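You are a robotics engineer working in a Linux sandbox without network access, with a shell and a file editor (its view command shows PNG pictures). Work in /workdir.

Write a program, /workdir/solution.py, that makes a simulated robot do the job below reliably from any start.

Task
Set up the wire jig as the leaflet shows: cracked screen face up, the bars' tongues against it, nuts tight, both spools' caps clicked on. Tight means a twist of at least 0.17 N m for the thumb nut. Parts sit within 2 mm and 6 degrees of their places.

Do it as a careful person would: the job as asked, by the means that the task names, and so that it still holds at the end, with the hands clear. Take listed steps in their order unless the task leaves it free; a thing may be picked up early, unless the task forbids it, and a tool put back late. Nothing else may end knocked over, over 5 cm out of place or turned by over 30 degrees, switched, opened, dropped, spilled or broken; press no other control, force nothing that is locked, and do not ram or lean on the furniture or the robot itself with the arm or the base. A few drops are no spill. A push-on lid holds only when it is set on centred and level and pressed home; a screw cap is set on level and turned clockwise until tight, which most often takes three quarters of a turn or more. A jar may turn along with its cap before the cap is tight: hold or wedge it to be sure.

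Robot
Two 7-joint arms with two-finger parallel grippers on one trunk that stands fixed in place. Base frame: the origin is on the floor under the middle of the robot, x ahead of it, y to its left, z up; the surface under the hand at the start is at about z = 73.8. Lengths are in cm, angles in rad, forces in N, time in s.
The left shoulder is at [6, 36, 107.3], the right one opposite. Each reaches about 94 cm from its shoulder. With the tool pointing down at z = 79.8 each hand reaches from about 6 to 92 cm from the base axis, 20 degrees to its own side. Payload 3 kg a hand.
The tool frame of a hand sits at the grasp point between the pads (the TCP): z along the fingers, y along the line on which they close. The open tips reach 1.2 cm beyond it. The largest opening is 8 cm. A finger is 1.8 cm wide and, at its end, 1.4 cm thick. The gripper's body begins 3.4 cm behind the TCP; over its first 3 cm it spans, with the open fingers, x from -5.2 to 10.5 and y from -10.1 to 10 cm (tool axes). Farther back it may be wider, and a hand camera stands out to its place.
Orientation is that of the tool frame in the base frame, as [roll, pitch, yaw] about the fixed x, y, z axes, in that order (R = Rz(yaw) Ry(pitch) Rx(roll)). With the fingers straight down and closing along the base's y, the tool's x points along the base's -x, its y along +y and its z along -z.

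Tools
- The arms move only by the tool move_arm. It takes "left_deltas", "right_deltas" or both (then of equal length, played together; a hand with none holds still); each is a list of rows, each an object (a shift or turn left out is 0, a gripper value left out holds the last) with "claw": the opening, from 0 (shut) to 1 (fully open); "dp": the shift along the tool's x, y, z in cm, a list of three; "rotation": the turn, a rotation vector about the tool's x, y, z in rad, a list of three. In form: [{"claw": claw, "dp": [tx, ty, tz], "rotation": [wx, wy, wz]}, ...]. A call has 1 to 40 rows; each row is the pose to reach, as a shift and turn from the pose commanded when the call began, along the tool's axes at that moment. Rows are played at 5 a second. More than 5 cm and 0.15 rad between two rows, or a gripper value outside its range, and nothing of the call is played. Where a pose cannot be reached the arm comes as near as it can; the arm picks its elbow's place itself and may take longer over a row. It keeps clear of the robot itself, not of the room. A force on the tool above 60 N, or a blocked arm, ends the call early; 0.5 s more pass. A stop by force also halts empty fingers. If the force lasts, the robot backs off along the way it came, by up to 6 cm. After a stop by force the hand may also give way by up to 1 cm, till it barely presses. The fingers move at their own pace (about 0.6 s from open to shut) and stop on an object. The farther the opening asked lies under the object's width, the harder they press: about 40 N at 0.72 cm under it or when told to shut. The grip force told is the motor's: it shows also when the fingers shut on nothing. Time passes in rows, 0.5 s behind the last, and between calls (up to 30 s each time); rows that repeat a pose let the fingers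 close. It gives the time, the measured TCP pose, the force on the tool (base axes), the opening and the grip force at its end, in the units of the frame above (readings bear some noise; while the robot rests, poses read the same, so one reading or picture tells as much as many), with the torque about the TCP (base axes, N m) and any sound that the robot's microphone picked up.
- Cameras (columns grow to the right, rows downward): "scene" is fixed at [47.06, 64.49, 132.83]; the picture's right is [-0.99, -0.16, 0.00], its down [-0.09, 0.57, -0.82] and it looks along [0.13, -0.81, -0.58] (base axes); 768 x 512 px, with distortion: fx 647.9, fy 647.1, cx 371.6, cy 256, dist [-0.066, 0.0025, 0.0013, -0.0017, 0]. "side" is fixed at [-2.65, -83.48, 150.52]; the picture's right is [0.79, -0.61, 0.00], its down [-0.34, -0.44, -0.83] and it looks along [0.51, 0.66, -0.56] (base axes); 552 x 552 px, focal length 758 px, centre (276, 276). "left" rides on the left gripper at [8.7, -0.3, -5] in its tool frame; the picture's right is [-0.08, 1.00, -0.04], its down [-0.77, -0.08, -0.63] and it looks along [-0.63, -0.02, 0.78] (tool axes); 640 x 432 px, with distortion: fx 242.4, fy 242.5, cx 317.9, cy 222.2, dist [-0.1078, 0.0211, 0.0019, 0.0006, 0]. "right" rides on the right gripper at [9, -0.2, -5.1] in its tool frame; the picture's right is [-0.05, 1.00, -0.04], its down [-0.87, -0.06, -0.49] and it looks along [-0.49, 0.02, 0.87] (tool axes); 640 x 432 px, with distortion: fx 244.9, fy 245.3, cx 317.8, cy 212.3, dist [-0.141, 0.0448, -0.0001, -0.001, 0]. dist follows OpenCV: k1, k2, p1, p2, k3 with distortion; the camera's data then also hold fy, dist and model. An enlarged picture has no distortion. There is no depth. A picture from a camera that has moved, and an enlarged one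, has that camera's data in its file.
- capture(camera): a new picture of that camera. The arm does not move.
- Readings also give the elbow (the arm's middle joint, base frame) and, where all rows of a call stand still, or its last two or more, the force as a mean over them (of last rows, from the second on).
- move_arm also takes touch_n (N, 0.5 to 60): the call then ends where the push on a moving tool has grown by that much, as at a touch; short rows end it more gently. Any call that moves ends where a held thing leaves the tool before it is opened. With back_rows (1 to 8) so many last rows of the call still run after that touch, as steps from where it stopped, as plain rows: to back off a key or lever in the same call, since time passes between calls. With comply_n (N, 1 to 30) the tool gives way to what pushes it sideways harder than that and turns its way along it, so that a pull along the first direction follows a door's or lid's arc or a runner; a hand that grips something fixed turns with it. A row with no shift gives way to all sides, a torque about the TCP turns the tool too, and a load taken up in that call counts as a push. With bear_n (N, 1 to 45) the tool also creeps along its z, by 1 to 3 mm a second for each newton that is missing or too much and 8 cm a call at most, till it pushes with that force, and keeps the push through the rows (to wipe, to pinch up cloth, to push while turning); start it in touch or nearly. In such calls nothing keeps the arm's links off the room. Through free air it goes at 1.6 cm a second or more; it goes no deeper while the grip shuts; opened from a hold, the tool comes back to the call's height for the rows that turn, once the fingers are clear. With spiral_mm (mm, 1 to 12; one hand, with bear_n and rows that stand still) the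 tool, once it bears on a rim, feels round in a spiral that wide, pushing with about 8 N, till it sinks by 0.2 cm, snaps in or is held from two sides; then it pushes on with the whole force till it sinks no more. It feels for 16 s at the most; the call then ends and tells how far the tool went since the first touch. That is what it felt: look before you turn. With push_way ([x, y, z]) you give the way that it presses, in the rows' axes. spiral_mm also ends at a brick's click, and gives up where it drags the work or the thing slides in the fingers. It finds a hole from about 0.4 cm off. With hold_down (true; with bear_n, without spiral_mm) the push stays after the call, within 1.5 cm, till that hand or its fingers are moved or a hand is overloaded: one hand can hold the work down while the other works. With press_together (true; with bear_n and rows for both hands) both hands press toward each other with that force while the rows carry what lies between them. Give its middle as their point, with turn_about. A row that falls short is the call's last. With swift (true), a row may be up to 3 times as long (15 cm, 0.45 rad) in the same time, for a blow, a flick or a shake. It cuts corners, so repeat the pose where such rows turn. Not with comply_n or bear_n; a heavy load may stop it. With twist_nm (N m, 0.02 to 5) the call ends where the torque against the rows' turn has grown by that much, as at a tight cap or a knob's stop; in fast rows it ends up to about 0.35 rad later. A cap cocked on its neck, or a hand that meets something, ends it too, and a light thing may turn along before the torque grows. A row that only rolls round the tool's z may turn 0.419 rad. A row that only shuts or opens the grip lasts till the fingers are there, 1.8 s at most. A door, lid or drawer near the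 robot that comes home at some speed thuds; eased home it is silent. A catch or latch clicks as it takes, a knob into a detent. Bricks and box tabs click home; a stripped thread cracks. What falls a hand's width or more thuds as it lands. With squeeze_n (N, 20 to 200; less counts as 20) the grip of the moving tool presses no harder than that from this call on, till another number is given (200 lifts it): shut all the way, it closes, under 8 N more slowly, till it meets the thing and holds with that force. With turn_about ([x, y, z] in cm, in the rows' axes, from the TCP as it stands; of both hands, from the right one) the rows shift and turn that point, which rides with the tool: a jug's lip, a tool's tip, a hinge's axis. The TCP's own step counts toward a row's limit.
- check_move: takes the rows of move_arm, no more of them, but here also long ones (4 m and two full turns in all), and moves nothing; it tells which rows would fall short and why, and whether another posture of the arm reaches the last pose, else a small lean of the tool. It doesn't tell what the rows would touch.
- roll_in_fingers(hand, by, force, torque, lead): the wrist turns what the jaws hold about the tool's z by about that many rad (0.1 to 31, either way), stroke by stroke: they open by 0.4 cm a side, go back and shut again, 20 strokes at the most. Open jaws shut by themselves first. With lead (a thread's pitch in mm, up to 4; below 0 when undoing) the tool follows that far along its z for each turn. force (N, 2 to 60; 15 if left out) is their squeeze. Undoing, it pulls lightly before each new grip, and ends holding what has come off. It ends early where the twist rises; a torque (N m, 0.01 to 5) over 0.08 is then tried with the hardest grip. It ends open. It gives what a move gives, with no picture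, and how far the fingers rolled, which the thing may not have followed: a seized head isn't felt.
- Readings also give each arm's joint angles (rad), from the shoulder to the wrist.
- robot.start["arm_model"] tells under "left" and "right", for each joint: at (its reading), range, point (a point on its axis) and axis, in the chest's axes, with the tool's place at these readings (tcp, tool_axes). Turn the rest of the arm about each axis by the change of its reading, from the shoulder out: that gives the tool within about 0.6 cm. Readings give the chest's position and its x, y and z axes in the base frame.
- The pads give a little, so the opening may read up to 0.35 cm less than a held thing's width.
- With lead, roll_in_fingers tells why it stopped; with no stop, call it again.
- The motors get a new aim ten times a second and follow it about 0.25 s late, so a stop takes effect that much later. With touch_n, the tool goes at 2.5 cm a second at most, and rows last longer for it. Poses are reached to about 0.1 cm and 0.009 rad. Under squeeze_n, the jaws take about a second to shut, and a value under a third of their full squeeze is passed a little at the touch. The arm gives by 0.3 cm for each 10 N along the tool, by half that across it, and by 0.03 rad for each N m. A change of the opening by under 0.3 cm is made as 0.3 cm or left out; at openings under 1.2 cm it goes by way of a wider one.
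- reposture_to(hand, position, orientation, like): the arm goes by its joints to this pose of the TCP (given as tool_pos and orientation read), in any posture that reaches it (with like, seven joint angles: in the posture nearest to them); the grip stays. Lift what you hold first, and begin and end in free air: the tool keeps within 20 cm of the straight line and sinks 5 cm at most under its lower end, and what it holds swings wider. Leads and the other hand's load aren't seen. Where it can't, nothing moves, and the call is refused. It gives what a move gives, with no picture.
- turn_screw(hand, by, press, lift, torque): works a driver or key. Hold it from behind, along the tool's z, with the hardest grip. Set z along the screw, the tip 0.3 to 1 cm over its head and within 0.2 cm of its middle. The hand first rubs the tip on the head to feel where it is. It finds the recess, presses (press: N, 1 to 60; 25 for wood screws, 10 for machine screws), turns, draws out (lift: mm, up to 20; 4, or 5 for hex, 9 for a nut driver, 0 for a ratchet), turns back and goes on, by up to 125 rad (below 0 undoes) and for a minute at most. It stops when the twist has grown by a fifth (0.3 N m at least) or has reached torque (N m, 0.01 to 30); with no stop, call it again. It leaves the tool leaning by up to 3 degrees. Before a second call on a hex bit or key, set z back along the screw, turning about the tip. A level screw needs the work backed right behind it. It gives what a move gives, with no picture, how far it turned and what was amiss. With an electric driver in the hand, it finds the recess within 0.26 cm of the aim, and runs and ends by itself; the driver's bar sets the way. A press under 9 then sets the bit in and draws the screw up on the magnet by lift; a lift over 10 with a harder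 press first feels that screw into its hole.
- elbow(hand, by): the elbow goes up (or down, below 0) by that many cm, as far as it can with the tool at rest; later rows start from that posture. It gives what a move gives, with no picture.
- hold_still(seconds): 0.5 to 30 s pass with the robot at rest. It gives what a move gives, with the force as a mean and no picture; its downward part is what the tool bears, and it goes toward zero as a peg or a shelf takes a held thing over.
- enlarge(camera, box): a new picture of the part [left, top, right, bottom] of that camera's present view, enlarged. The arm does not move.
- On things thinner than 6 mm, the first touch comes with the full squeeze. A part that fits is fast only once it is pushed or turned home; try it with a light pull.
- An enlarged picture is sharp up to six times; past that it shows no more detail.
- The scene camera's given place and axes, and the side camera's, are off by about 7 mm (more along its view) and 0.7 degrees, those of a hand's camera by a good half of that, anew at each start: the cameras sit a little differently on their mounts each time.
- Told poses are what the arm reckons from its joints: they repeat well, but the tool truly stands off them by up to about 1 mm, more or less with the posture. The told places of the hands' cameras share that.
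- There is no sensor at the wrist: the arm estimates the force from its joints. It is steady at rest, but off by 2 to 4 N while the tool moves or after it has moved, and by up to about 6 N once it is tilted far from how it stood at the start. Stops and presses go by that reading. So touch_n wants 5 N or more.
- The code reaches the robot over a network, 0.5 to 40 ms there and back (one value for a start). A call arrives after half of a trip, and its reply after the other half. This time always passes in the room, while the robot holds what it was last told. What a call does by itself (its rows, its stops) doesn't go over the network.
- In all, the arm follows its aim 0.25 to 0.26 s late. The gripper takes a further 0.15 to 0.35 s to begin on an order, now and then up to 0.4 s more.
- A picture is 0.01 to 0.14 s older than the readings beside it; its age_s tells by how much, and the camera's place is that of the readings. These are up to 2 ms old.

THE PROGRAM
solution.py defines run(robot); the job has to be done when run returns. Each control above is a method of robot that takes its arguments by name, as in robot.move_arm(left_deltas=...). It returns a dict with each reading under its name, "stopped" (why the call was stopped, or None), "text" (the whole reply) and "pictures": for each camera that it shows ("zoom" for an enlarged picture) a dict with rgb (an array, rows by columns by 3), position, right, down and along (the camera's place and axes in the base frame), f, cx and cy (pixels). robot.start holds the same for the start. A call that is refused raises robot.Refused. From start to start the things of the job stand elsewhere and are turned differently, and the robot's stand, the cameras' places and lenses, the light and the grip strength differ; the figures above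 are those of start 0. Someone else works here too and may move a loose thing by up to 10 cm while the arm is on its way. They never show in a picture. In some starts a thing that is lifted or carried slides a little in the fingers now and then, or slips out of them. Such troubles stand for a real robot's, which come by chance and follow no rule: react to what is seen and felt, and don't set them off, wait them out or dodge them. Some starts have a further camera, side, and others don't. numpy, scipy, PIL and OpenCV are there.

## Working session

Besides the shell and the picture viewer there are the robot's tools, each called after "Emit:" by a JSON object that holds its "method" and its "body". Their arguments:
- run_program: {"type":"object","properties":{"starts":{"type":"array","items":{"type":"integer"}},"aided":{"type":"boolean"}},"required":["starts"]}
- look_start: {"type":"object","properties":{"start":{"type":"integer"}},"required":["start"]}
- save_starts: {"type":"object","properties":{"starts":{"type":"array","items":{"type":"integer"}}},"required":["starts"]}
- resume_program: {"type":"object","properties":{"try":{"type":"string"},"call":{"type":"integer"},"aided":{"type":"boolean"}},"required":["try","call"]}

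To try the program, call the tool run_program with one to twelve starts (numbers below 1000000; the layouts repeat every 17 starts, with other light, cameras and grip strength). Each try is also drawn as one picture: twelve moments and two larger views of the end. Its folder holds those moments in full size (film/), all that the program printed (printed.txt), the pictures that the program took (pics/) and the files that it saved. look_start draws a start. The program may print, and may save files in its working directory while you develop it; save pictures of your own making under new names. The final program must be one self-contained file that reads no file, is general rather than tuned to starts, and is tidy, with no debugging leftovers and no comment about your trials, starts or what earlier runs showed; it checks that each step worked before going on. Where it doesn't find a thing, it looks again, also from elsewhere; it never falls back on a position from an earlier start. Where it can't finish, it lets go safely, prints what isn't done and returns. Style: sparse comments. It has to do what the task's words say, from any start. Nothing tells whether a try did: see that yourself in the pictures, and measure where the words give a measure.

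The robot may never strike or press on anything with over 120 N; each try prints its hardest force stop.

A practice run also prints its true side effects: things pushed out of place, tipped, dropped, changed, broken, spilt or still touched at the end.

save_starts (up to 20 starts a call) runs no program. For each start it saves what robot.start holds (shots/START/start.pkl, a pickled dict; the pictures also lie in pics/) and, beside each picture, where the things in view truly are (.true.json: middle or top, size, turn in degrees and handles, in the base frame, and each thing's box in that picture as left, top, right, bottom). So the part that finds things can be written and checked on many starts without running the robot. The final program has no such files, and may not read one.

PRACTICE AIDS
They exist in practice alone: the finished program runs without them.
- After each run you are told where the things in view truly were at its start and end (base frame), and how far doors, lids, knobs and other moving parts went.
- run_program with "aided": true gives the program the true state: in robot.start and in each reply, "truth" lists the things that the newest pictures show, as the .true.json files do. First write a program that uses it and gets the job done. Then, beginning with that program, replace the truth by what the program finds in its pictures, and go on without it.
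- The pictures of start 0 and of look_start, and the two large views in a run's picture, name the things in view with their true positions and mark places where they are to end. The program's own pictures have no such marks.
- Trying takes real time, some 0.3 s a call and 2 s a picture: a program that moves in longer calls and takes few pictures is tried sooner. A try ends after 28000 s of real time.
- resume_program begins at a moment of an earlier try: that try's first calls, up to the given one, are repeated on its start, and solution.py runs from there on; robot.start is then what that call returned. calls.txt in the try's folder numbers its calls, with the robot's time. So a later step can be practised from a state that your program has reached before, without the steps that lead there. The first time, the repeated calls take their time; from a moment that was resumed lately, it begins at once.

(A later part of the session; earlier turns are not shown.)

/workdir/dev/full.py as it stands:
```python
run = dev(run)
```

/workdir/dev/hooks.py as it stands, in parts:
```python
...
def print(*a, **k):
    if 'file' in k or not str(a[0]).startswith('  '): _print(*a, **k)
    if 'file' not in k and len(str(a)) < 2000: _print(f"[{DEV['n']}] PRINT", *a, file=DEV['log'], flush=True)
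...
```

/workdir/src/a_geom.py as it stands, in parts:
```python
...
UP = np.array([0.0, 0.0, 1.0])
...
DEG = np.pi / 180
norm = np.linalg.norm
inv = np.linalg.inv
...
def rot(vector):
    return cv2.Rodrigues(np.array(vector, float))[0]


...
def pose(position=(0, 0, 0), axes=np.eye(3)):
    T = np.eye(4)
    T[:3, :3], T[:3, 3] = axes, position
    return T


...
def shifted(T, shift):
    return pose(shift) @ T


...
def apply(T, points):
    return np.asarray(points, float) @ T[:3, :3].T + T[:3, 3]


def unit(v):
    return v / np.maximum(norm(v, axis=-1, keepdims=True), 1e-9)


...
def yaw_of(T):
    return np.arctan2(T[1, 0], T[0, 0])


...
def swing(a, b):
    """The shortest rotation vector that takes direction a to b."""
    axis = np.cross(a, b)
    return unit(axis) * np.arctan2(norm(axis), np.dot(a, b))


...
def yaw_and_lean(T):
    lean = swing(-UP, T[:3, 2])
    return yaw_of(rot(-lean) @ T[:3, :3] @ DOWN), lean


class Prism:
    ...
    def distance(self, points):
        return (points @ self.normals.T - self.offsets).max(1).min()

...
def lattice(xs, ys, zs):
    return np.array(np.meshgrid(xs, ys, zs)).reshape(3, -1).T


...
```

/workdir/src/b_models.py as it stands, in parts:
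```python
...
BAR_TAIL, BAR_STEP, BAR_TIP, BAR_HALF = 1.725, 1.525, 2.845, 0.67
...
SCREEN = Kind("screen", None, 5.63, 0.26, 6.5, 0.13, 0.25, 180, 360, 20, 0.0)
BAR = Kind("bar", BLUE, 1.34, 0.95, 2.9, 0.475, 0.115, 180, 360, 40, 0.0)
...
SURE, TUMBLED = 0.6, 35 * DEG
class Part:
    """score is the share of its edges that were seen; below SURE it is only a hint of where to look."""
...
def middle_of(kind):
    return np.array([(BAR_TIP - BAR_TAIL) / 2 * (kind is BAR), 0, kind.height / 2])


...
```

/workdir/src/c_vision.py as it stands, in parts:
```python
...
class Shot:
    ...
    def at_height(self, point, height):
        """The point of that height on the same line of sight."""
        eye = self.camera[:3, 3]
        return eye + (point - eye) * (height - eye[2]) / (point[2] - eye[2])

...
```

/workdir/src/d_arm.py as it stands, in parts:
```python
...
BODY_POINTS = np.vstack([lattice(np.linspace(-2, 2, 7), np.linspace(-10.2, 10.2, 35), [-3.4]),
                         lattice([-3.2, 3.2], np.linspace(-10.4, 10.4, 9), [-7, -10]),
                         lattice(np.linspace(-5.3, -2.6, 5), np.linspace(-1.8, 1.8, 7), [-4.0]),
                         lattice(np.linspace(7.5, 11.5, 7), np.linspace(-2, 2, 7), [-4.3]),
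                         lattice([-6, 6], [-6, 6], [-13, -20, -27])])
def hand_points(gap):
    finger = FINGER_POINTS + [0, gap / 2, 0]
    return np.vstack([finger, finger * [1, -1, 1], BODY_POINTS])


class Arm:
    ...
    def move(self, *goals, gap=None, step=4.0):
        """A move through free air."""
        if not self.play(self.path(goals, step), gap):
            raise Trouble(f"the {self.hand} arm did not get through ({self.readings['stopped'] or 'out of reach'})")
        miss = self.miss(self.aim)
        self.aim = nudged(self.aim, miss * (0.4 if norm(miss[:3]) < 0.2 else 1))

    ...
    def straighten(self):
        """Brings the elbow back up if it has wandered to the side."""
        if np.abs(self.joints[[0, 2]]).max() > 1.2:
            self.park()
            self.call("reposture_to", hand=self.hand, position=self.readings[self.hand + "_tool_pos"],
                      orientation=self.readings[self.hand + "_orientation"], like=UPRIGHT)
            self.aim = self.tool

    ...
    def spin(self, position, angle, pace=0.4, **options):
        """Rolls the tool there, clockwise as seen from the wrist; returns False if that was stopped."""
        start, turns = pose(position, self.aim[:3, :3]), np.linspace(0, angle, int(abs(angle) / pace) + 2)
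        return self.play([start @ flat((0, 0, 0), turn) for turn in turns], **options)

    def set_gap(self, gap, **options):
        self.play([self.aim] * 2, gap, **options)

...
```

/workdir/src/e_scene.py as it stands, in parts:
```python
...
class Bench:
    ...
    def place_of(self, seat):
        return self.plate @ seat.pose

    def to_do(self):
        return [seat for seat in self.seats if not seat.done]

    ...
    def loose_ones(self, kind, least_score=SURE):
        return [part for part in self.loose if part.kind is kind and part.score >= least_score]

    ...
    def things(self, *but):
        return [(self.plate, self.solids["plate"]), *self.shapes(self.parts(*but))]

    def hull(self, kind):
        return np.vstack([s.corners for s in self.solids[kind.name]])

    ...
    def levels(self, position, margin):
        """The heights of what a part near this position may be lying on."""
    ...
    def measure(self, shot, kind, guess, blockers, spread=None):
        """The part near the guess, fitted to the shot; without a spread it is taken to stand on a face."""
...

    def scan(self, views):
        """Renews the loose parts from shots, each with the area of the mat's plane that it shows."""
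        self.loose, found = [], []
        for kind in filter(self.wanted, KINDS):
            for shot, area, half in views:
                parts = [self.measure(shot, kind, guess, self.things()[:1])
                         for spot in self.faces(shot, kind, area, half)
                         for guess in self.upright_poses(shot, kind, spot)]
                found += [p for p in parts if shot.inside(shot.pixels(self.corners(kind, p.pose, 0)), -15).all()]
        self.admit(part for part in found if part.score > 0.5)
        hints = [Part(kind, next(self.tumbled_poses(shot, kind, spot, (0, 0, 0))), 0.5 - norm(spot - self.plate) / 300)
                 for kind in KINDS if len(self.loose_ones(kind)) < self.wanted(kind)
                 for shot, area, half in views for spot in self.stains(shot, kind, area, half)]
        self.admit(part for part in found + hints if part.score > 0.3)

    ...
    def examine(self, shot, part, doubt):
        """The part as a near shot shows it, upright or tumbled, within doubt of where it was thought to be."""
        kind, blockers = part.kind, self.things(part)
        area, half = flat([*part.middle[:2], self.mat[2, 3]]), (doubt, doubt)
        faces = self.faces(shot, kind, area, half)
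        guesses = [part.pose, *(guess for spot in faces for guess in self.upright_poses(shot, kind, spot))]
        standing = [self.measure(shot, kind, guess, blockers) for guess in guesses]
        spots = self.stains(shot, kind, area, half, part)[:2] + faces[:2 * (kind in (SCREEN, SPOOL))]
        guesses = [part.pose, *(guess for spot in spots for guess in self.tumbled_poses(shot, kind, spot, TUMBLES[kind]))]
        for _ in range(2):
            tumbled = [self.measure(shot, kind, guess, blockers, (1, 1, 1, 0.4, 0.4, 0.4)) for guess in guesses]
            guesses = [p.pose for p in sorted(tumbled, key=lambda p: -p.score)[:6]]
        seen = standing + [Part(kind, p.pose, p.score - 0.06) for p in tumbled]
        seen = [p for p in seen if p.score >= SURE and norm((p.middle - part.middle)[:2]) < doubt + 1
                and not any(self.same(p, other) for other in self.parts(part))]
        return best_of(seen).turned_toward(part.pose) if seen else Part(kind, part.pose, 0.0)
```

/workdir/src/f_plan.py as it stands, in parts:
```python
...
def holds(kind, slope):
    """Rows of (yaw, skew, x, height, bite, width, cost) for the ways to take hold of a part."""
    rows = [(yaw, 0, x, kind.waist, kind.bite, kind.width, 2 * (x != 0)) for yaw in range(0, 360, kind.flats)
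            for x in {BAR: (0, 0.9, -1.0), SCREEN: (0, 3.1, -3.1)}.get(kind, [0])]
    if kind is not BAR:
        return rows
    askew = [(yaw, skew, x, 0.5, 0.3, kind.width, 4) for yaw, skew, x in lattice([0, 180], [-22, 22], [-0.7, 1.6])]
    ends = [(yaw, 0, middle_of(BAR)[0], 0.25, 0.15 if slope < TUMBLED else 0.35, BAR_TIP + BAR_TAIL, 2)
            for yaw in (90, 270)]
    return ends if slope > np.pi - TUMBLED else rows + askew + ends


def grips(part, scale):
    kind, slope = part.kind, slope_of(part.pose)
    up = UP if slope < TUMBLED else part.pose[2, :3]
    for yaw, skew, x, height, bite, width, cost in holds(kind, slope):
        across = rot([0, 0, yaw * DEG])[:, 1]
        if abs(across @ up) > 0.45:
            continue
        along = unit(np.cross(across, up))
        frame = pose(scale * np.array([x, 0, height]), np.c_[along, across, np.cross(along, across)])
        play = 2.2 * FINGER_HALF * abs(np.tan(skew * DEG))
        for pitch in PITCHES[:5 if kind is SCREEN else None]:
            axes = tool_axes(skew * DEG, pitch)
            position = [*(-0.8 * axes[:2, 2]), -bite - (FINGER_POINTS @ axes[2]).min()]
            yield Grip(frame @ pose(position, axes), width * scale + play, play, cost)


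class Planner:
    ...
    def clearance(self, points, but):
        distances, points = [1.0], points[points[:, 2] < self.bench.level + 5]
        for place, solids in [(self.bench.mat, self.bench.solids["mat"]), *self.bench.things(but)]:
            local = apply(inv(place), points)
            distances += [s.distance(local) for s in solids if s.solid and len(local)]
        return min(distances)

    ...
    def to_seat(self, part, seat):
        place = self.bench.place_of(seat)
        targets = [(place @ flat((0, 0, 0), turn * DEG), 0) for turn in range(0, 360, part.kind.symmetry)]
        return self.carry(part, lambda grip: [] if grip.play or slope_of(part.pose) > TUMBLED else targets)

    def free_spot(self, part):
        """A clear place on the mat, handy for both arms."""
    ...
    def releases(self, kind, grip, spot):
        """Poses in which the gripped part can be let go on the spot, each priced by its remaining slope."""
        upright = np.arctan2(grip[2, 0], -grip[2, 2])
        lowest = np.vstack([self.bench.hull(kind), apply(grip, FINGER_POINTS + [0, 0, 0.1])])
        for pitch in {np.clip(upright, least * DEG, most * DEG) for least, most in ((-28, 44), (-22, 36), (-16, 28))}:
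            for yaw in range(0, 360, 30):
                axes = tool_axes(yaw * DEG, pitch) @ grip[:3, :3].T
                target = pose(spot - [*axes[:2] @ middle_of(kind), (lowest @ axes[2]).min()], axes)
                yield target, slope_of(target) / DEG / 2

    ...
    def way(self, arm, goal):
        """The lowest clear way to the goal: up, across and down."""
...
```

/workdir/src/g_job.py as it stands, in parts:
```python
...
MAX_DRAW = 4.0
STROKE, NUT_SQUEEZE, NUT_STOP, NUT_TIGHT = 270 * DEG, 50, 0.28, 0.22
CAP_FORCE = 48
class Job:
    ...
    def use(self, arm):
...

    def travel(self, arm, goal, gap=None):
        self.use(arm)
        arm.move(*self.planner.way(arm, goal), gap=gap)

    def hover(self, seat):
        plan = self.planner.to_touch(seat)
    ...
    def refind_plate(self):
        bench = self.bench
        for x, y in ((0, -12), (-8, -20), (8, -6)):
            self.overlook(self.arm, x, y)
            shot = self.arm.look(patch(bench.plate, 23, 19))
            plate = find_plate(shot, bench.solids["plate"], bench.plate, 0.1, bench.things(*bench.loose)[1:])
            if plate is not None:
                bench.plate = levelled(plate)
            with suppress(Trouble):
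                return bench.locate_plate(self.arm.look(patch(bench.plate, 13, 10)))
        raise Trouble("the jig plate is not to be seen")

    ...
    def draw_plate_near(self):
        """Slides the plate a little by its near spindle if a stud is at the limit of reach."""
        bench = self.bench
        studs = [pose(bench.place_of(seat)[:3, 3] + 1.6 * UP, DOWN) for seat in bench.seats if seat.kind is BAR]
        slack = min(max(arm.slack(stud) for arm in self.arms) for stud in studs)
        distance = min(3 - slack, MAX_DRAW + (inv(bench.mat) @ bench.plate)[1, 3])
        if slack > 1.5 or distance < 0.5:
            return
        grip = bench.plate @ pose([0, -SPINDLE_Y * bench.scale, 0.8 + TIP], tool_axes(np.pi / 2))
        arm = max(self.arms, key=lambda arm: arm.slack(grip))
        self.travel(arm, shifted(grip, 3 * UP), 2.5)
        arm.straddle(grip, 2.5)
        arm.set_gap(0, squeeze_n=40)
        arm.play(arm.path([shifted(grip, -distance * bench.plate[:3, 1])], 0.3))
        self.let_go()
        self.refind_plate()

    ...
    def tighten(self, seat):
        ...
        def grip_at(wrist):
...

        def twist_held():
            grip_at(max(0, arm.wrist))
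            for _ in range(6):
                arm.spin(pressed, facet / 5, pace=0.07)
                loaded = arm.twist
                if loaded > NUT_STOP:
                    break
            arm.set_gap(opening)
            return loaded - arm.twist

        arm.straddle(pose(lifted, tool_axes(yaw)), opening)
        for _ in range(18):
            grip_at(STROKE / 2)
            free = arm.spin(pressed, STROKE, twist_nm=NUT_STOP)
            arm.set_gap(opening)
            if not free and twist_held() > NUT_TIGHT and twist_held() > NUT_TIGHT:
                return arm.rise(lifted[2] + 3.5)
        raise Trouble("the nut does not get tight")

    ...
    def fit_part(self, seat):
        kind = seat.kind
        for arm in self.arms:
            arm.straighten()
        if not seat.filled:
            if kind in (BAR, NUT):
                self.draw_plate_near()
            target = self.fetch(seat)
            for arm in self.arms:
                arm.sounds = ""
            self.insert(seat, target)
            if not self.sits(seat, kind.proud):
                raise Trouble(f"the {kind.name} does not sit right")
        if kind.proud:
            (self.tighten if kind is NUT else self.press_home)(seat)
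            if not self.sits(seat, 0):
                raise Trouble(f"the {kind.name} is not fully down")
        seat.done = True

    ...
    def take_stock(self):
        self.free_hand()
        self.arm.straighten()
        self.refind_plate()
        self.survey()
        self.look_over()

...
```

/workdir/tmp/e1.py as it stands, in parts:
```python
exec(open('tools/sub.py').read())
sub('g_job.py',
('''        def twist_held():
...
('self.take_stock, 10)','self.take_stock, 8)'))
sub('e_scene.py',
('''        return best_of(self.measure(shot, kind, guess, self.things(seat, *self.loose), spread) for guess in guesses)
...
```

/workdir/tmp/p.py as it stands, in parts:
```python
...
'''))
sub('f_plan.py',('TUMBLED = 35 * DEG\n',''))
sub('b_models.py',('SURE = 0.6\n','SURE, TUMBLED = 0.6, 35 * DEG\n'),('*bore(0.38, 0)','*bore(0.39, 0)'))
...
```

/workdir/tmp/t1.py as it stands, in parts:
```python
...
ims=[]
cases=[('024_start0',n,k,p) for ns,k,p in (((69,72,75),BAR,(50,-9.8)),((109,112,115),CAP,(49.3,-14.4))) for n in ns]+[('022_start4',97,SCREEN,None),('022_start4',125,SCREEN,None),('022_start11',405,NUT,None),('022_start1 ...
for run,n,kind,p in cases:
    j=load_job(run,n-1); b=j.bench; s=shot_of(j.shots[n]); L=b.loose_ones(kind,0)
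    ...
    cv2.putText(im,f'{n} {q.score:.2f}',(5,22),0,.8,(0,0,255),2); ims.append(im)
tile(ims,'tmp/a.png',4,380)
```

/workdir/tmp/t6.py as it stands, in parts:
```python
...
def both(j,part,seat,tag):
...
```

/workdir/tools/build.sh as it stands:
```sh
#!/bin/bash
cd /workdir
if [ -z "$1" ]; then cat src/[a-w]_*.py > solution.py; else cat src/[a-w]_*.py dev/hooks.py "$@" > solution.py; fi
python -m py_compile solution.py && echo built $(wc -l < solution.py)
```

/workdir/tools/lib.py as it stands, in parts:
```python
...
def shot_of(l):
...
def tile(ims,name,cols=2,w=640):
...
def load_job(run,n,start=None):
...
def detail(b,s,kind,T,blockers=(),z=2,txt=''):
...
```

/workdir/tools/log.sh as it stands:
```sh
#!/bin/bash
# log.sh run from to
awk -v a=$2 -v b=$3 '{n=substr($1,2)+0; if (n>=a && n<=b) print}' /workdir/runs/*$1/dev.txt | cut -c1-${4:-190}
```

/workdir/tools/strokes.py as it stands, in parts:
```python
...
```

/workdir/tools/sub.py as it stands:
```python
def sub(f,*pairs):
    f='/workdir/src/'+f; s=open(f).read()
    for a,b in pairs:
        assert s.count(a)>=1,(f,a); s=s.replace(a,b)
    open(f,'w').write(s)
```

```bash
cd /workdir && cat > tmp/e2.py <<'E'
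exec(open('tools/sub.py').read())
sub('g_job.py',
('''        def twist_held():
            grip_at(max(0, arm.wrist))
            for _ in range(6):
                arm.spin(pressed, facet / 5, pace=0.07)
                loaded = arm.twist
                if loaded > NUT_STOP:
                    break
            arm.set_gap(opening)
            return loaded - arm.twist
''','''        def holds_firm(turn):
            grip_at(max(0, arm.wrist))
            for step in [turn] + [facet / 6] * 6:
                arm.spin(pressed, step, pace=0.07)
                loaded = arm.twist
                if loaded > NUT_TIGHT:
                    break
            arm.set_gap(opening)
            return loaded - arm.twist > NUT_TIGHT
'''),
('if not free and twist_held() > NUT_TIGHT and twist_held() > NUT_TIGHT:','if not free and holds_firm(facet / 6) and any(holds_firm(facet) for _ in range(3)):'),
('50, 0.28, 0.22','50, 0.28, 0.21'),
('''        self.use(arm)
        arm.move(*self.planner.way''','''        self.use(arm)
        if not self.held:
            arm.straighten()
        arm.move(*self.planner.way'''),
('''        for arm in self.arms:
            arm.straighten()
        if not seat.filled''','''        if not seat.filled'''),
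('''        self.arm.straighten()
        self.refind''','''        self.refind'''))
sub('f_plan.py',
('''    """Rows of (yaw, skew, x, height, bite, width, cost) for the ways to take hold of a part."""
    rows = [(yaw, 0, x, kind.waist, kind.bite, kind.width, 2 * (x != 0)) for yaw in range(0, 360, kind.flats)
            for x in {BAR: (0, 0.9, -1.0), SCREEN: (0, 3.1, -3.1)}.get(kind, [0])]
    if kind is not BAR:
        return rows
    askew = [(yaw, skew, x, 0.5, 0.3, kind.width, 4) for yaw, skew, x in lattice([0, 180], [-22, 22], [-0.7, 1.6])]
    ends = [(yaw, 0, middle_of(BAR)[0], 0.25, 0.15 if slope < TUMBLED else 0.35, BAR_TIP + BAR_TAIL, 2)
            for yaw in (90, 270)]
''','''    """Rows of (closing line, skew, x, height, bite, width, cost) for the ways to take hold of a part."""
    rows = [(rot([0, 0, yaw * DEG])[:, 1], 0, x, kind.waist, kind.bite, kind.width, 2 * (x != 0))
            for yaw in range(0, 360, kind.flats) for x in {BAR: (0, 0.9, -1.0), SCREEN: (0, 3.1, -3.1)}.get(kind, [0])]
    # A part on its side cannot be tipped upright when held by its faces, only moved out of a tight spot.
    rows += [(sign * UP, 0, 0, kind.height / 2, 0.3, kind.height, -12) for sign in (-1, 1)]
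    if kind is not BAR:
        return rows
    askew = [((0, sign, 0), skew, x, 0.5, 0.3, kind.width, 4)
             for sign, skew, x in lattice([-1, 1], [-22, 22], [-0.7, 1.6])]
    ends = [((sign, 0, 0), 0, middle_of(BAR)[0], 0.25, 0.15 if slope < TUMBLED else 0.35, BAR_TIP + BAR_TAIL, 2)
            for sign in (-1, 1)]
'''),
('''    for yaw, skew, x, height, bite, width, cost in holds(kind, slope):
        across = rot([0, 0, yaw * DEG])[:, 1]
        if abs(across @ up) > 0.45:''','''    for across, skew, x, height, bite, width, cost in holds(kind, slope):
        if abs(up @ across) > 0.45:'''),
('PITCHES[:5 if kind is SCREEN else None]','PITCHES[:1 if across[2] else 5 if kind is SCREEN else None]'),
('upright = np.arctan2(grip[2, 0], -grip[2, 2])','upright = np.arctan2(grip[2, 0], 1e-6 - grip[2, 2])'),
('''        distances, points = [1.0], points[points[:, 2] < self.bench.level + 5]
        for place, solids in [(self.bench.mat, self.bench.solids["mat"]), *self.bench.things(but)]:
            local = apply(inv(place), points)
            distances += [s.distance(local) for s in solids if s.solid and len(local)]
''','''        bench = self.bench
        distances, points = [1.0], points[points[:, 2] < bench.level + 5]
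        for place, solids in [(bench.mat, bench.solids["mat"]), *bench.things(but)]:
            local, doubt = apply(inv(place), points), 0.25 * any(place is part.pose for part in bench.loose)
            distances += [s.distance(local) - doubt for s in solids if s.solid and len(local)]
'''),
('''        place = self.bench.place_of(seat)
        targets = [(place''','''        place = self.bench.place_of(seat)
        miss = (part.pose - place)[:3, 3] * [1, 1, 0]
        if part.kind is SCREEN and norm(miss) < 0.4:
            place = shifted(place, -0.07 * unit(miss))
        targets = [(place'''))
sub('e_scene.py',
('''        seen = standing + [Part(kind, p.pose, p.score - 0.06) for p in tumbled]
''','''        resting = [self.measure(shot, kind, self.settled(shot, kind, guess), blockers, (1, 1, 0.05, 0.1, 0.1, 0.4))
                   for guess in guesses]
        seen = standing + [Part(kind, p.pose, p.score - handicap)
                           for parts, handicap in ((resting, 0.06), (tumbled, 0.14)) for p in parts]
'''),
('''    def scan(self, views):''','''    def settled(self, shot, kind, place):
        """The pose on the same line of sight in which the part rests on the nearest support."""
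        middle, lowest = apply(place, middle_of(kind)), apply(place, self.hull(kind))[:, 2].min()
        drop = min((lowest - level for level in self.levels(middle, kind.radius)), key=abs)
        return shifted(place, shot.at_height(middle, middle[2] - drop) - middle)

    def scan(self, views):'''))
E
python tmp/e2.py && python - <<'E'
s=open('/workdir/tmp/t1.py').read()
s=s.replace("for run,n,kind,p in cases:","cases+=[('029_start16',n,BAR,(63.5,18.5)) for n in (126,174,216,258,300,344,386,417) if n!=417]\nfor run,n,kind,p in cases:")
s=s.replace("tile(ims,'tmp/a.png',4,380)","tile(ims,'tmp/a.png',5,300)")
open('/workdir/tmp/t1.py','w').write(s)
E
python tmp/t1.py
```

```text
024_start0 69 bar 0.83 [50.03 -9.78 75.06] slope 89 z [0.02 1.   0.01] 4.1 s
024_start0 72 bar 0.93 [49.99 -9.81 75.07] slope 90 z [ 0.02  1.   -0.  ] 3.9 s
024_start0 75 bar 0.89 [50.05 -9.83 75.08] slope 90 z [ 0.02  1.   -0.01] 3.0 s
024_start0 109 cap 0.82 [ 49.26 -14.38  75.17] slope 87 z [-0.3  -0.95  0.05] 2.4 s
024_start0 112 cap 0.82 [ 49.33 -14.41  75.18] slope 86 z [-0.29 -0.95  0.07] 2.4 s
024_start0 115 cap 0.76 [ 49.25 -14.32  75.18] slope 87 z [-0.3  -0.95  0.06] 2.3 s
022_start4 97 screen 0.0 [57.25 -4.99 77.38] slope 0 z [-0.  0.  1.] 9.2 s
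022_start4 125 screen 0.85 [59.61 -6.5  76.54] slope 6 z [-0.1   0.01  1.  ] 12.9 s
022_start11 405 nut 0.79 [77.96 -3.29 75.69] slope 180 z [ 0.    0.01 -1.  ] 4.7 s
022_start11 437 nut 0.75 [75.5  -2.71 75.69] slope 180 z [-0.    0.01 -1.  ] 2.9 s
022_start15 336 nut 0.83 [77.01 -2.02 75.19] slope 9 z [-0.08  0.13  0.99] 2.8 s
022_start15 364 nut 0.9 [76.99 -2.03 75.19] slope 9 z [-0.08  0.13  0.99] 2.8 s
029_start16 126 bar 0.7 [64.61 17.91 74.94] slope 89 z [0.95 0.31 0.02] 3.5 s
029_start16 174 bar 0.79 [64.45 18.12 75.43] slope 90 z [0.95 0.31 0.  ] 3.1 s
029_start16 216 bar 0.73 [64.51 18.18 75.38] slope 90 z [ 0.95  0.31 -0.  ] 3.6 s
029_start16 258 bar 0.77 [64.44 18.1  75.43] slope 90 z [0.95 0.31 0.  ] 3.2 s
029_start16 300 bar 0.73 [64.48 18.2  75.41] slope 90 z [ 0.95  0.31 -0.  ] 3.6 s
029_start16 344 bar 0.66 [64.71 17.78 74.97] slope 91 z [ 0.95  0.3  -0.02] 3.4 s
029_start16 386 bar 0.78 [64.49 18.13 75.41] slope 90 z [0.95 0.31 0.  ] 3.2 s
```

```bash
cd /workdir && cat > tmp/t9.py <<'E'
exec(open('tools/lib.py').read())
ims=[]
for n in (126,344):
    j=load_job('029_start16',n-1); b=j.bench; s=shot_of(j.shots[n]); part=min(b.loose_ones(BAR,0),key=lambda q:norm(q.middle[:2]-(64,18)))
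    q=b.examine(s,part,3); T=b.settled(s,BAR,q.pose); r=b.measure(s,BAR,T,b.things(part),(1,1,.05,.1,.1,.4))
    print(q.score,q.middle,Part(BAR,T).middle,r.score,r.middle,b.levels(q.middle,2.9))
    ims+=[detail(b,s,BAR,q.pose,z=1.7),detail(b,s,BAR,r.pose,z=1.7)]
tile(ims,'tmp/a.png',2,560)
E
python tmp/t9.py
```

```text
0.7036709162966145 [64.61  17.906 74.938] [64.384 18.45  75.636] 0.7171254589294012 [64.49  18.232 75.6  ] [np.float64(74.71489518402367)]
0.7058127827398148 [64.463 18.223 75.451] [64.483 18.189 75.415] 0.7832592839301422 [64.486 18.182 75.403] [np.float64(74.71489518402367)]
```

View /workdir/tmp/a.png

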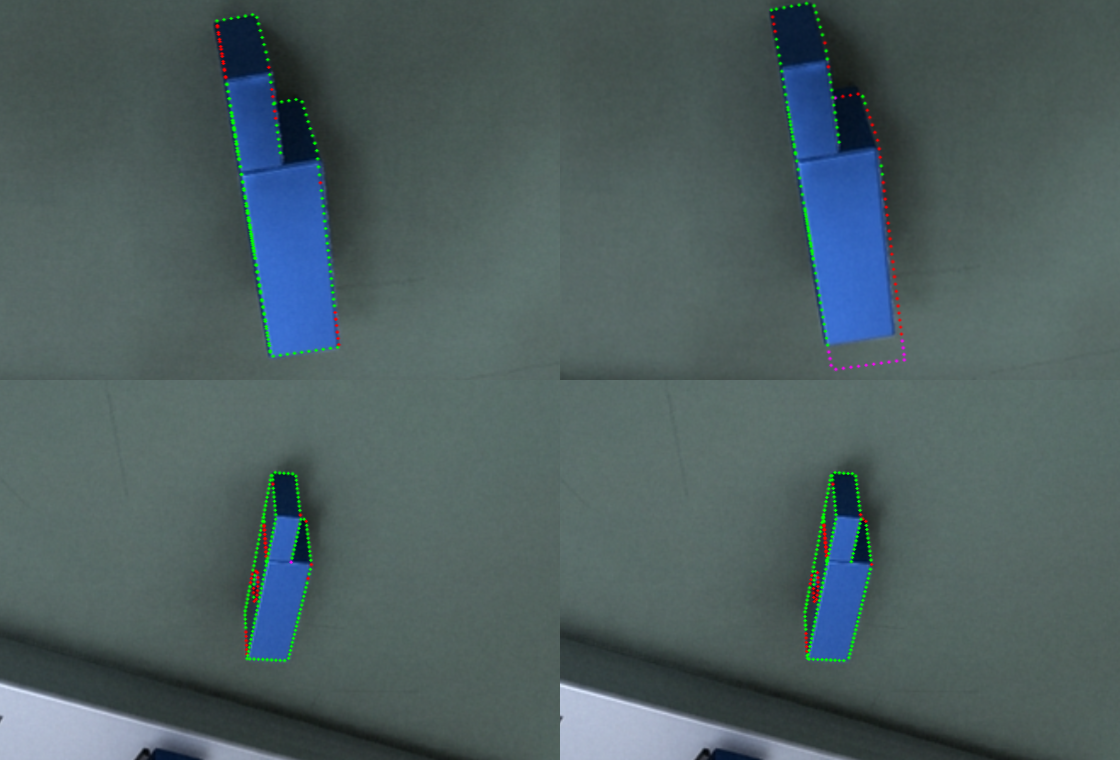

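```bash
cd /workdir && cat > tmp/e3.py <<'E'
exec(open('tools/sub.py').read())
sub('e_scene.py',
('''        """The pose on the same line of sight in which the part rests on the nearest support."""
        middle, lowest = apply(place, middle_of(kind)), apply(place, self.hull(kind))[:, 2].min()
        drop = min((lowest - level for level in self.levels(middle, kind.radius)), key=abs)
        return shifted(place, shot.at_height(middle, middle[2] - drop) - middle)
''','''        """The pose on the same line of sight in which the part lies flat on the nearest support."""
        middle, up = apply(place, middle_of(kind)), place[2, :3]
        axes = place[:3, :3] @ rot(swing(up * (np.abs(up) > 0.25), up))
        lowest = middle[2] + ((self.hull(kind) - middle_of(kind)) @ axes[2]).min()
        drop = min((lowest - level for level in self.levels(middle, kind.radius)), key=abs)
        return pose(shot.at_height(middle, middle[2] - drop) - axes @ middle_of(kind), axes)
'''),
('(1, 1, 0.05, 0.1, 0.1, 0.4)','(1, 1, 0.05, 0.03, 0.03, 0.4)'))
E
python tmp/e3.py && python tmp/t1.py; cat >> tmp/t6.py <<'E'
j=load_job('029_start16',385); b=j.bench; part=b.loose_ones(BAR,0)[0]; q=b.examine(shot_of(j.shots[386]),part,4); part.pose,part.score=q.pose,q.score
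both(j,part,b.to_do()[0],'side bar')
j=load_job('029_start16',103); b=j.bench
for part in b.loose_ones(BAR): both(j,part,b.to_do()[0],str(part.middle))
E
python tmp/t6.py
```

```text
024_start0 69 bar 0.81 [50.05 -9.82 75.01] slope 89 z [0.02 1.   0.01] 3.6 s
024_start0 72 bar 0.78 [50.02 -9.77 75.05] slope 87 z [0.01 1.   0.05] 3.5 s
024_start0 75 bar 0.89 [50.01 -9.83 75.02] slope 90 z [ 0.02  1.   -0.  ] 2.9 s
024_start0 109 cap 0.82 [ 49.27 -14.37  75.16] slope 88 z [-0.3  -0.95  0.04] 2.2 s
024_start0 112 cap 0.76 [ 49.58 -14.46  75.33] slope 130 z [ 0.72 -0.28 -0.64] 2.2 s
024_start0 115 cap 0.76 [ 49.26 -14.31  75.17] slope 88 z [-0.28 -0.96  0.03] 2.1 s
022_start4 97 screen 0.0 [57.25 -4.99 77.38] slope 0 z [-0.  0.  1.] 8.4 s
022_start4 125 screen 0.85 [59.61 -6.5  76.54] slope 6 z [-0.1   0.01  1.  ] 12.3 s
022_start11 405 nut 0.79 [77.96 -3.29 75.69] slope 180 z [ 0.    0.01 -1.  ] 4.5 s
022_start11 437 nut 0.75 [75.5  -2.71 75.69] slope 180 z [-0.    0.01 -1.  ] 2.7 s
022_start15 336 nut 0.75 [77.02 -2.02 75.17] slope 9 z [-0.08  0.13  0.99] 2.7 s
022_start15 364 nut 0.82 [77.   -2.02 75.18] slope 9 z [-0.08  0.13  0.99] 2.7 s
029_start16 126 bar 0.77 [64.51 18.18 75.37] slope 89 z [0.95 0.32 0.01] 3.5 s
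029_start16 174 bar 0.77 [64.45 18.15 75.39] slope 90 z [0.95 0.31 0.  ] 3.0 s
029_start16 216 bar 0.72 [64.51 18.18 75.38] slope 90 z [ 0.95  0.31 -0.01] 3.6 s
029_start16 258 bar 0.78 [64.44 18.14 75.39] slope 90 z [0.95 0.31 0.  ] 3.1 s
029_start16 300 bar 0.74 [64.5  18.17 75.38] slope 90 z [ 0.95  0.31 -0.01] 3.4 s
029_start16 344 bar 0.74 [64.5  18.16 75.38] slope 90 z [ 0.95  0.31 -0.01] 3.3 s
029_start16 386 bar 0.79 [64.49 18.16 75.39] slope 90 z [0.95 0.31 0.  ] 3.1 s
far bar | direct none 0.0s | detour 12.4 left w2.1 pitch 44 lean 34->44 slope 0 slack 2.7 7.9s
screen (0, 0) | direct 0.9 right w5.7 pitch 0 lean 0->0 slope 0 slack 19.4 0.1s | detour 0.9 right w5.7 pitch 0 lean 0->0 slope 0 slack 19.4 1.8s
bar (0, 0) | direct 1.6 left w1.3 pitch 0 lean 0->0 slope 0 slack 8.2 0.4s | detour 2.4 left w1.3 pitch 0 lean 0->0 slope 0 slack 8.2 8.9s
bar (90, 0) | direct none 0.0s | detour 25.0 left w4.6 pitch 74 lean 16->44 slope 30 slack 12.5 8.6s
bar (180, 0) | direct none 0.0s | detour 68.7 left w4.6 pitch 164 lean 16->44 slope 120 slack 12.3 8.7s
bar (0, 90) | direct none 0.3s | detour 17.0 left w1.3 pitch 66 lean 24->44 slope 22 slack 2.4 15.0s
nut (0, 0) | direct 1.2 right w2.4 pitch -8 lean 8->8 slope 0 slack 12.7 0.3s | detour 0.5 right w2.4 pitch 0 lean 0->0 slope 0 slack 10.2 0.9s
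nut (90, 0) | direct none 0.0s | detour 17.3 right w2.4 pitch -50 lean 40->28 slope 22 slack 19.5 1.4s
nut (180, 0) | direct none 0.2s | detour 60.0 right w2.4 pitch -136 lean 44->28 slope 108 slack 17.2 1.5s
spool (0, 0) | direct 1.3 right w4.1 pitch 0 lean 0->0 slope 0 slack 23.6 1.0s | detour 3.3 left w4.1 pitch 0 lean 0->0 slope 0 slack 6.5 2.5s
spool (90, 0) | direct none 0.2s | detour 14.9 left w4.1 pitch 62 lean 28->44 slope 18 slack 13.4 3.5s
cap (0, 0) | direct 0.2 right w1.6 pitch 0 lean 0->0 slope 0 slack 34.0 1.0s | detour 0.5 left w1.6 pitch 0 lean 0->0 slope 0 slack 9.0 2.1s
cap (90, 0) | direct none 0.3s | detour 14.3 left w1.6 pitch -46 lean 44->28 slope 18 slack 16.3 3.2s
cap (180, 0) | direct none 0.9s | detour 59.1 right w1.6 pitch -136 lean 44->28 slope 108 slack 27.2 3.8s
020_start0 441 0.86 [-0.06  -0.     0.254] [-0.171 -0.269  0.006]
020_start1 267 0.89 [0.004 0.027 0.218] [ 0.122  0.285 -1.82 ]
022_start6 155 0.83 [0.108 0.032 0.237] [ 0.029 -3.14  -0.125]
022_start6 277 0.9 [0.207 0.026 0.08 ] [0.431 5.079 0.481]
022_start12 249 0.76 [-0.159 -0.079  0.153] [-0.504  0.829 -0.199]
side bar | direct none 0.1s | detour 21.8 left w4.6 pitch 66 lean 24->44 slope 22 slack 11.1 9.6s
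[72.921 22.553 75.183] | direct 5.6 left w1.3 pitch 16 lean 16->16 slope 0 slack 13.3 0.3s | detour 2.7 left w1.3 pitch 0 lean 0->0 slope 0 slack 11.4 8.6s
[65.769 21.942 75.181] | direct 3.2 left w1.3 pitch 0 lean 0->0 slope 0 slack 17.9 0.4s | detour 4.3 left w1.3 pitch 0 lean 0->0 slope 0 slack 17.9 9.1s
[63.53  17.745 75.189] | direct 35.3 left w4.6 pitch 24 lean 24->24 slope 0 slack 24.8 0.4s | detour 2.7 left w1.3 pitch 0 lean 0->0 slope 0 slack 19.1 9.2s
```

```bash
cd /workdir && cat > tmp/e3.py <<'E'
exec(open('tools/sub.py').read())
sub('e_scene.py',
('''        axes = place[:3, :3] @ rot(swing(up * (np.abs(up) > 0.25), up))
''','''        on_a_face = kind is BAR or abs(up[2]) > 0.7
        axes = place[:3, :3] @ rot(swing(up * (np.abs(up) == np.abs(up).max() if on_a_face else [1, 1, 0]), up))
'''))
E
python tmp/e3.py && python tmp/t1.py | head -13; cat > tmp/t9.py <<'E'
exec(open('tools/lib.py').read())
j=load_job('029_start16',106); b=j.bench; s=shot_of(j.shots[106])
P=[p for p in b.loose_ones(BAR)]
nb=min(P,key=lambda q:norm(q.middle[:2]-(63.5,17.7))); me=min(P,key=lambda q:norm(q.middle[:2]-(65.7,22)))
tool=load_job('029_start16',108).arms[0].aim
def cl(tool): return j.planner.clearance(apply(tool,hand_points(2.24))[:-len(BODY_POINTS)],me)+.25
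print(nb.pose[:3,3],yaw_of(nb.pose)/DEG,cl(tool)); pl=j.planner.to_seat(me,b.to_do()[0]); print(pl.grip.pose[:3,3],cl(me.pose@pl.grip.pose))
q=b.measure(s,BAR,nb.pose,b.things(nb)); nb.pose=q.pose; print(q.score,q.pose[:3,3],yaw_of(q.pose)/DEG,cl(tool))
j2=load_job('029_start16',109); a=j2.arms[0]
print(j2.planner.way(a,load_job('029_start16',110).arms[0].aim)[0][:3,3], yaw_and_lean(a.aim)[0]/DEG, yaw_and_lean(load_job('029_start16',110).arms[0].aim)[0]/DEG)
E
python tmp/t9.py; grep -m6 "PLAN\|Trouble" runs/027_start16/dev.txt | cut -c1-120; tools/log.sh 027_start16 107 110 150
```

```text
024_start0 69 bar 0.81 [50.05 -9.82 75.01] slope 89 z [0.02 1.   0.01] 3.7 s
024_start0 72 bar 0.78 [50.02 -9.77 75.05] slope 87 z [0.01 1.   0.05] 3.6 s
024_start0 75 bar 0.89 [50.01 -9.83 75.02] slope 90 z [ 0.02  1.   -0.  ] 3.0 s
024_start0 109 cap 0.82 [ 49.27 -14.37  75.16] slope 88 z [-0.3  -0.95  0.04] 2.4 s
024_start0 112 cap 0.71 [ 49.33 -14.4   75.19] slope 87 z [-0.3  -0.95  0.06] 2.4 s
024_start0 115 cap 0.76 [ 49.26 -14.31  75.17] slope 88 z [-0.28 -0.96  0.03] 2.4 s
022_start4 97 screen 0.0 [57.25 -4.99 77.38] slope 0 z [-0.  0.  1.] 9.2 s
022_start4 125 screen 0.85 [59.61 -6.5  76.54] slope 6 z [-0.1   0.01  1.  ] 13.0 s
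022_start11 405 nut 0.79 [77.96 -3.29 75.69] slope 180 z [ 0.    0.01 -1.  ] 4.8 s
022_start11 437 nut 0.75 [75.5  -2.71 75.69] slope 180 z [-0.    0.01 -1.  ] 3.0 s
022_start15 336 nut 0.75 [77.02 -2.02 75.17] slope 9 z [-0.08  0.13  0.99] 3.0 s
022_start15 364 nut 0.82 [77.   -2.02 75.18] slope 9 z [-0.08  0.13  0.99] 3.0 s
029_start16 126 bar 0.77 [64.51 18.18 75.37] slope 89 z [0.95 0.32 0.01] 3.7 s
[63.656 17.199 74.715] 102.75931888551126 0.1650881955539084
[0.897 0.    1.598] 0.5837909019939076
0.9896907216494846 [63.697 17.215 74.708] 102.98601597498396 0.16138216676999873
[65.262 22.047 82.015] -13.032710045418096 -91.96074717452352
[65] PLAN screen 0.7 right pitch 0 slopes 0 0 w 5.6 at [51.588  1.197 75.441] to [66.573  1.211 76.429]
[86] PLAN bar 1.4 left pitch 0 slopes 0 0 w 1.3 at [55.209 15.765 74.677] to [69.09  10.009 76.066]
[106] PLAN bar 2.0 left pitch 0 slopes 0 0 w 1.3 at [65.272 22.031 74.651] to [64.691 10.166 76.074]
[126] PLAN bar 1.4 left pitch 0 slopes 0 0 w 1.3 at [63.698 17.191 74.674] to [68.516 -7.755 76.055]
[146] PLAN bar 1.4 left pitch 0 slopes 0 0 w 1.3 at [73.039 21.956 74.659] to [64.044 -7.588 76.059]
[168] PLAN nut 0.9 right pitch 0 slopes 0 0 w 2.3 at [ 73.788 -17.96   74.718] to [69.065 10.05  76.966]
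[107] straddle/move L1 t 201.7 [65.32, 22.0, 78.25] F [-0.6, 0.0, 0.5] T 0.1 g 2.26 0.0 J 0.5 0.7 -0.2 -0.2 
[108] <genexpr>/feel L6 touch_n=8 t 203.4 [65.26, 22.05, 76.22] F [0.7, 1.2, 0.5] T 0.22 g 2.26 0.1 J 0.4 0.7 -0.2 -0.2 
[109] pick/set_gap L2 squeeze_n=40 t 205.4 [65.25, 22.06, 76.21] F [0.6, 1.2, 0.5] T 0.22 g 1.3 39.5 J 0.4 0.7 -0.2 -0.2 
[110] travel/move L13 t 208.5 [64.7, 10.17, 81.08] F [0.7, 0.5, 0.1] T 0.26 g 1.3 38.9 J 0.4 0.7 0.1 -1.1 
```

```bash
cd /workdir && sed -i 's/twist_held/holds_firm/g' tools/strokes.py && tools/build.sh dev/full.py
```

```text
built 1675
```

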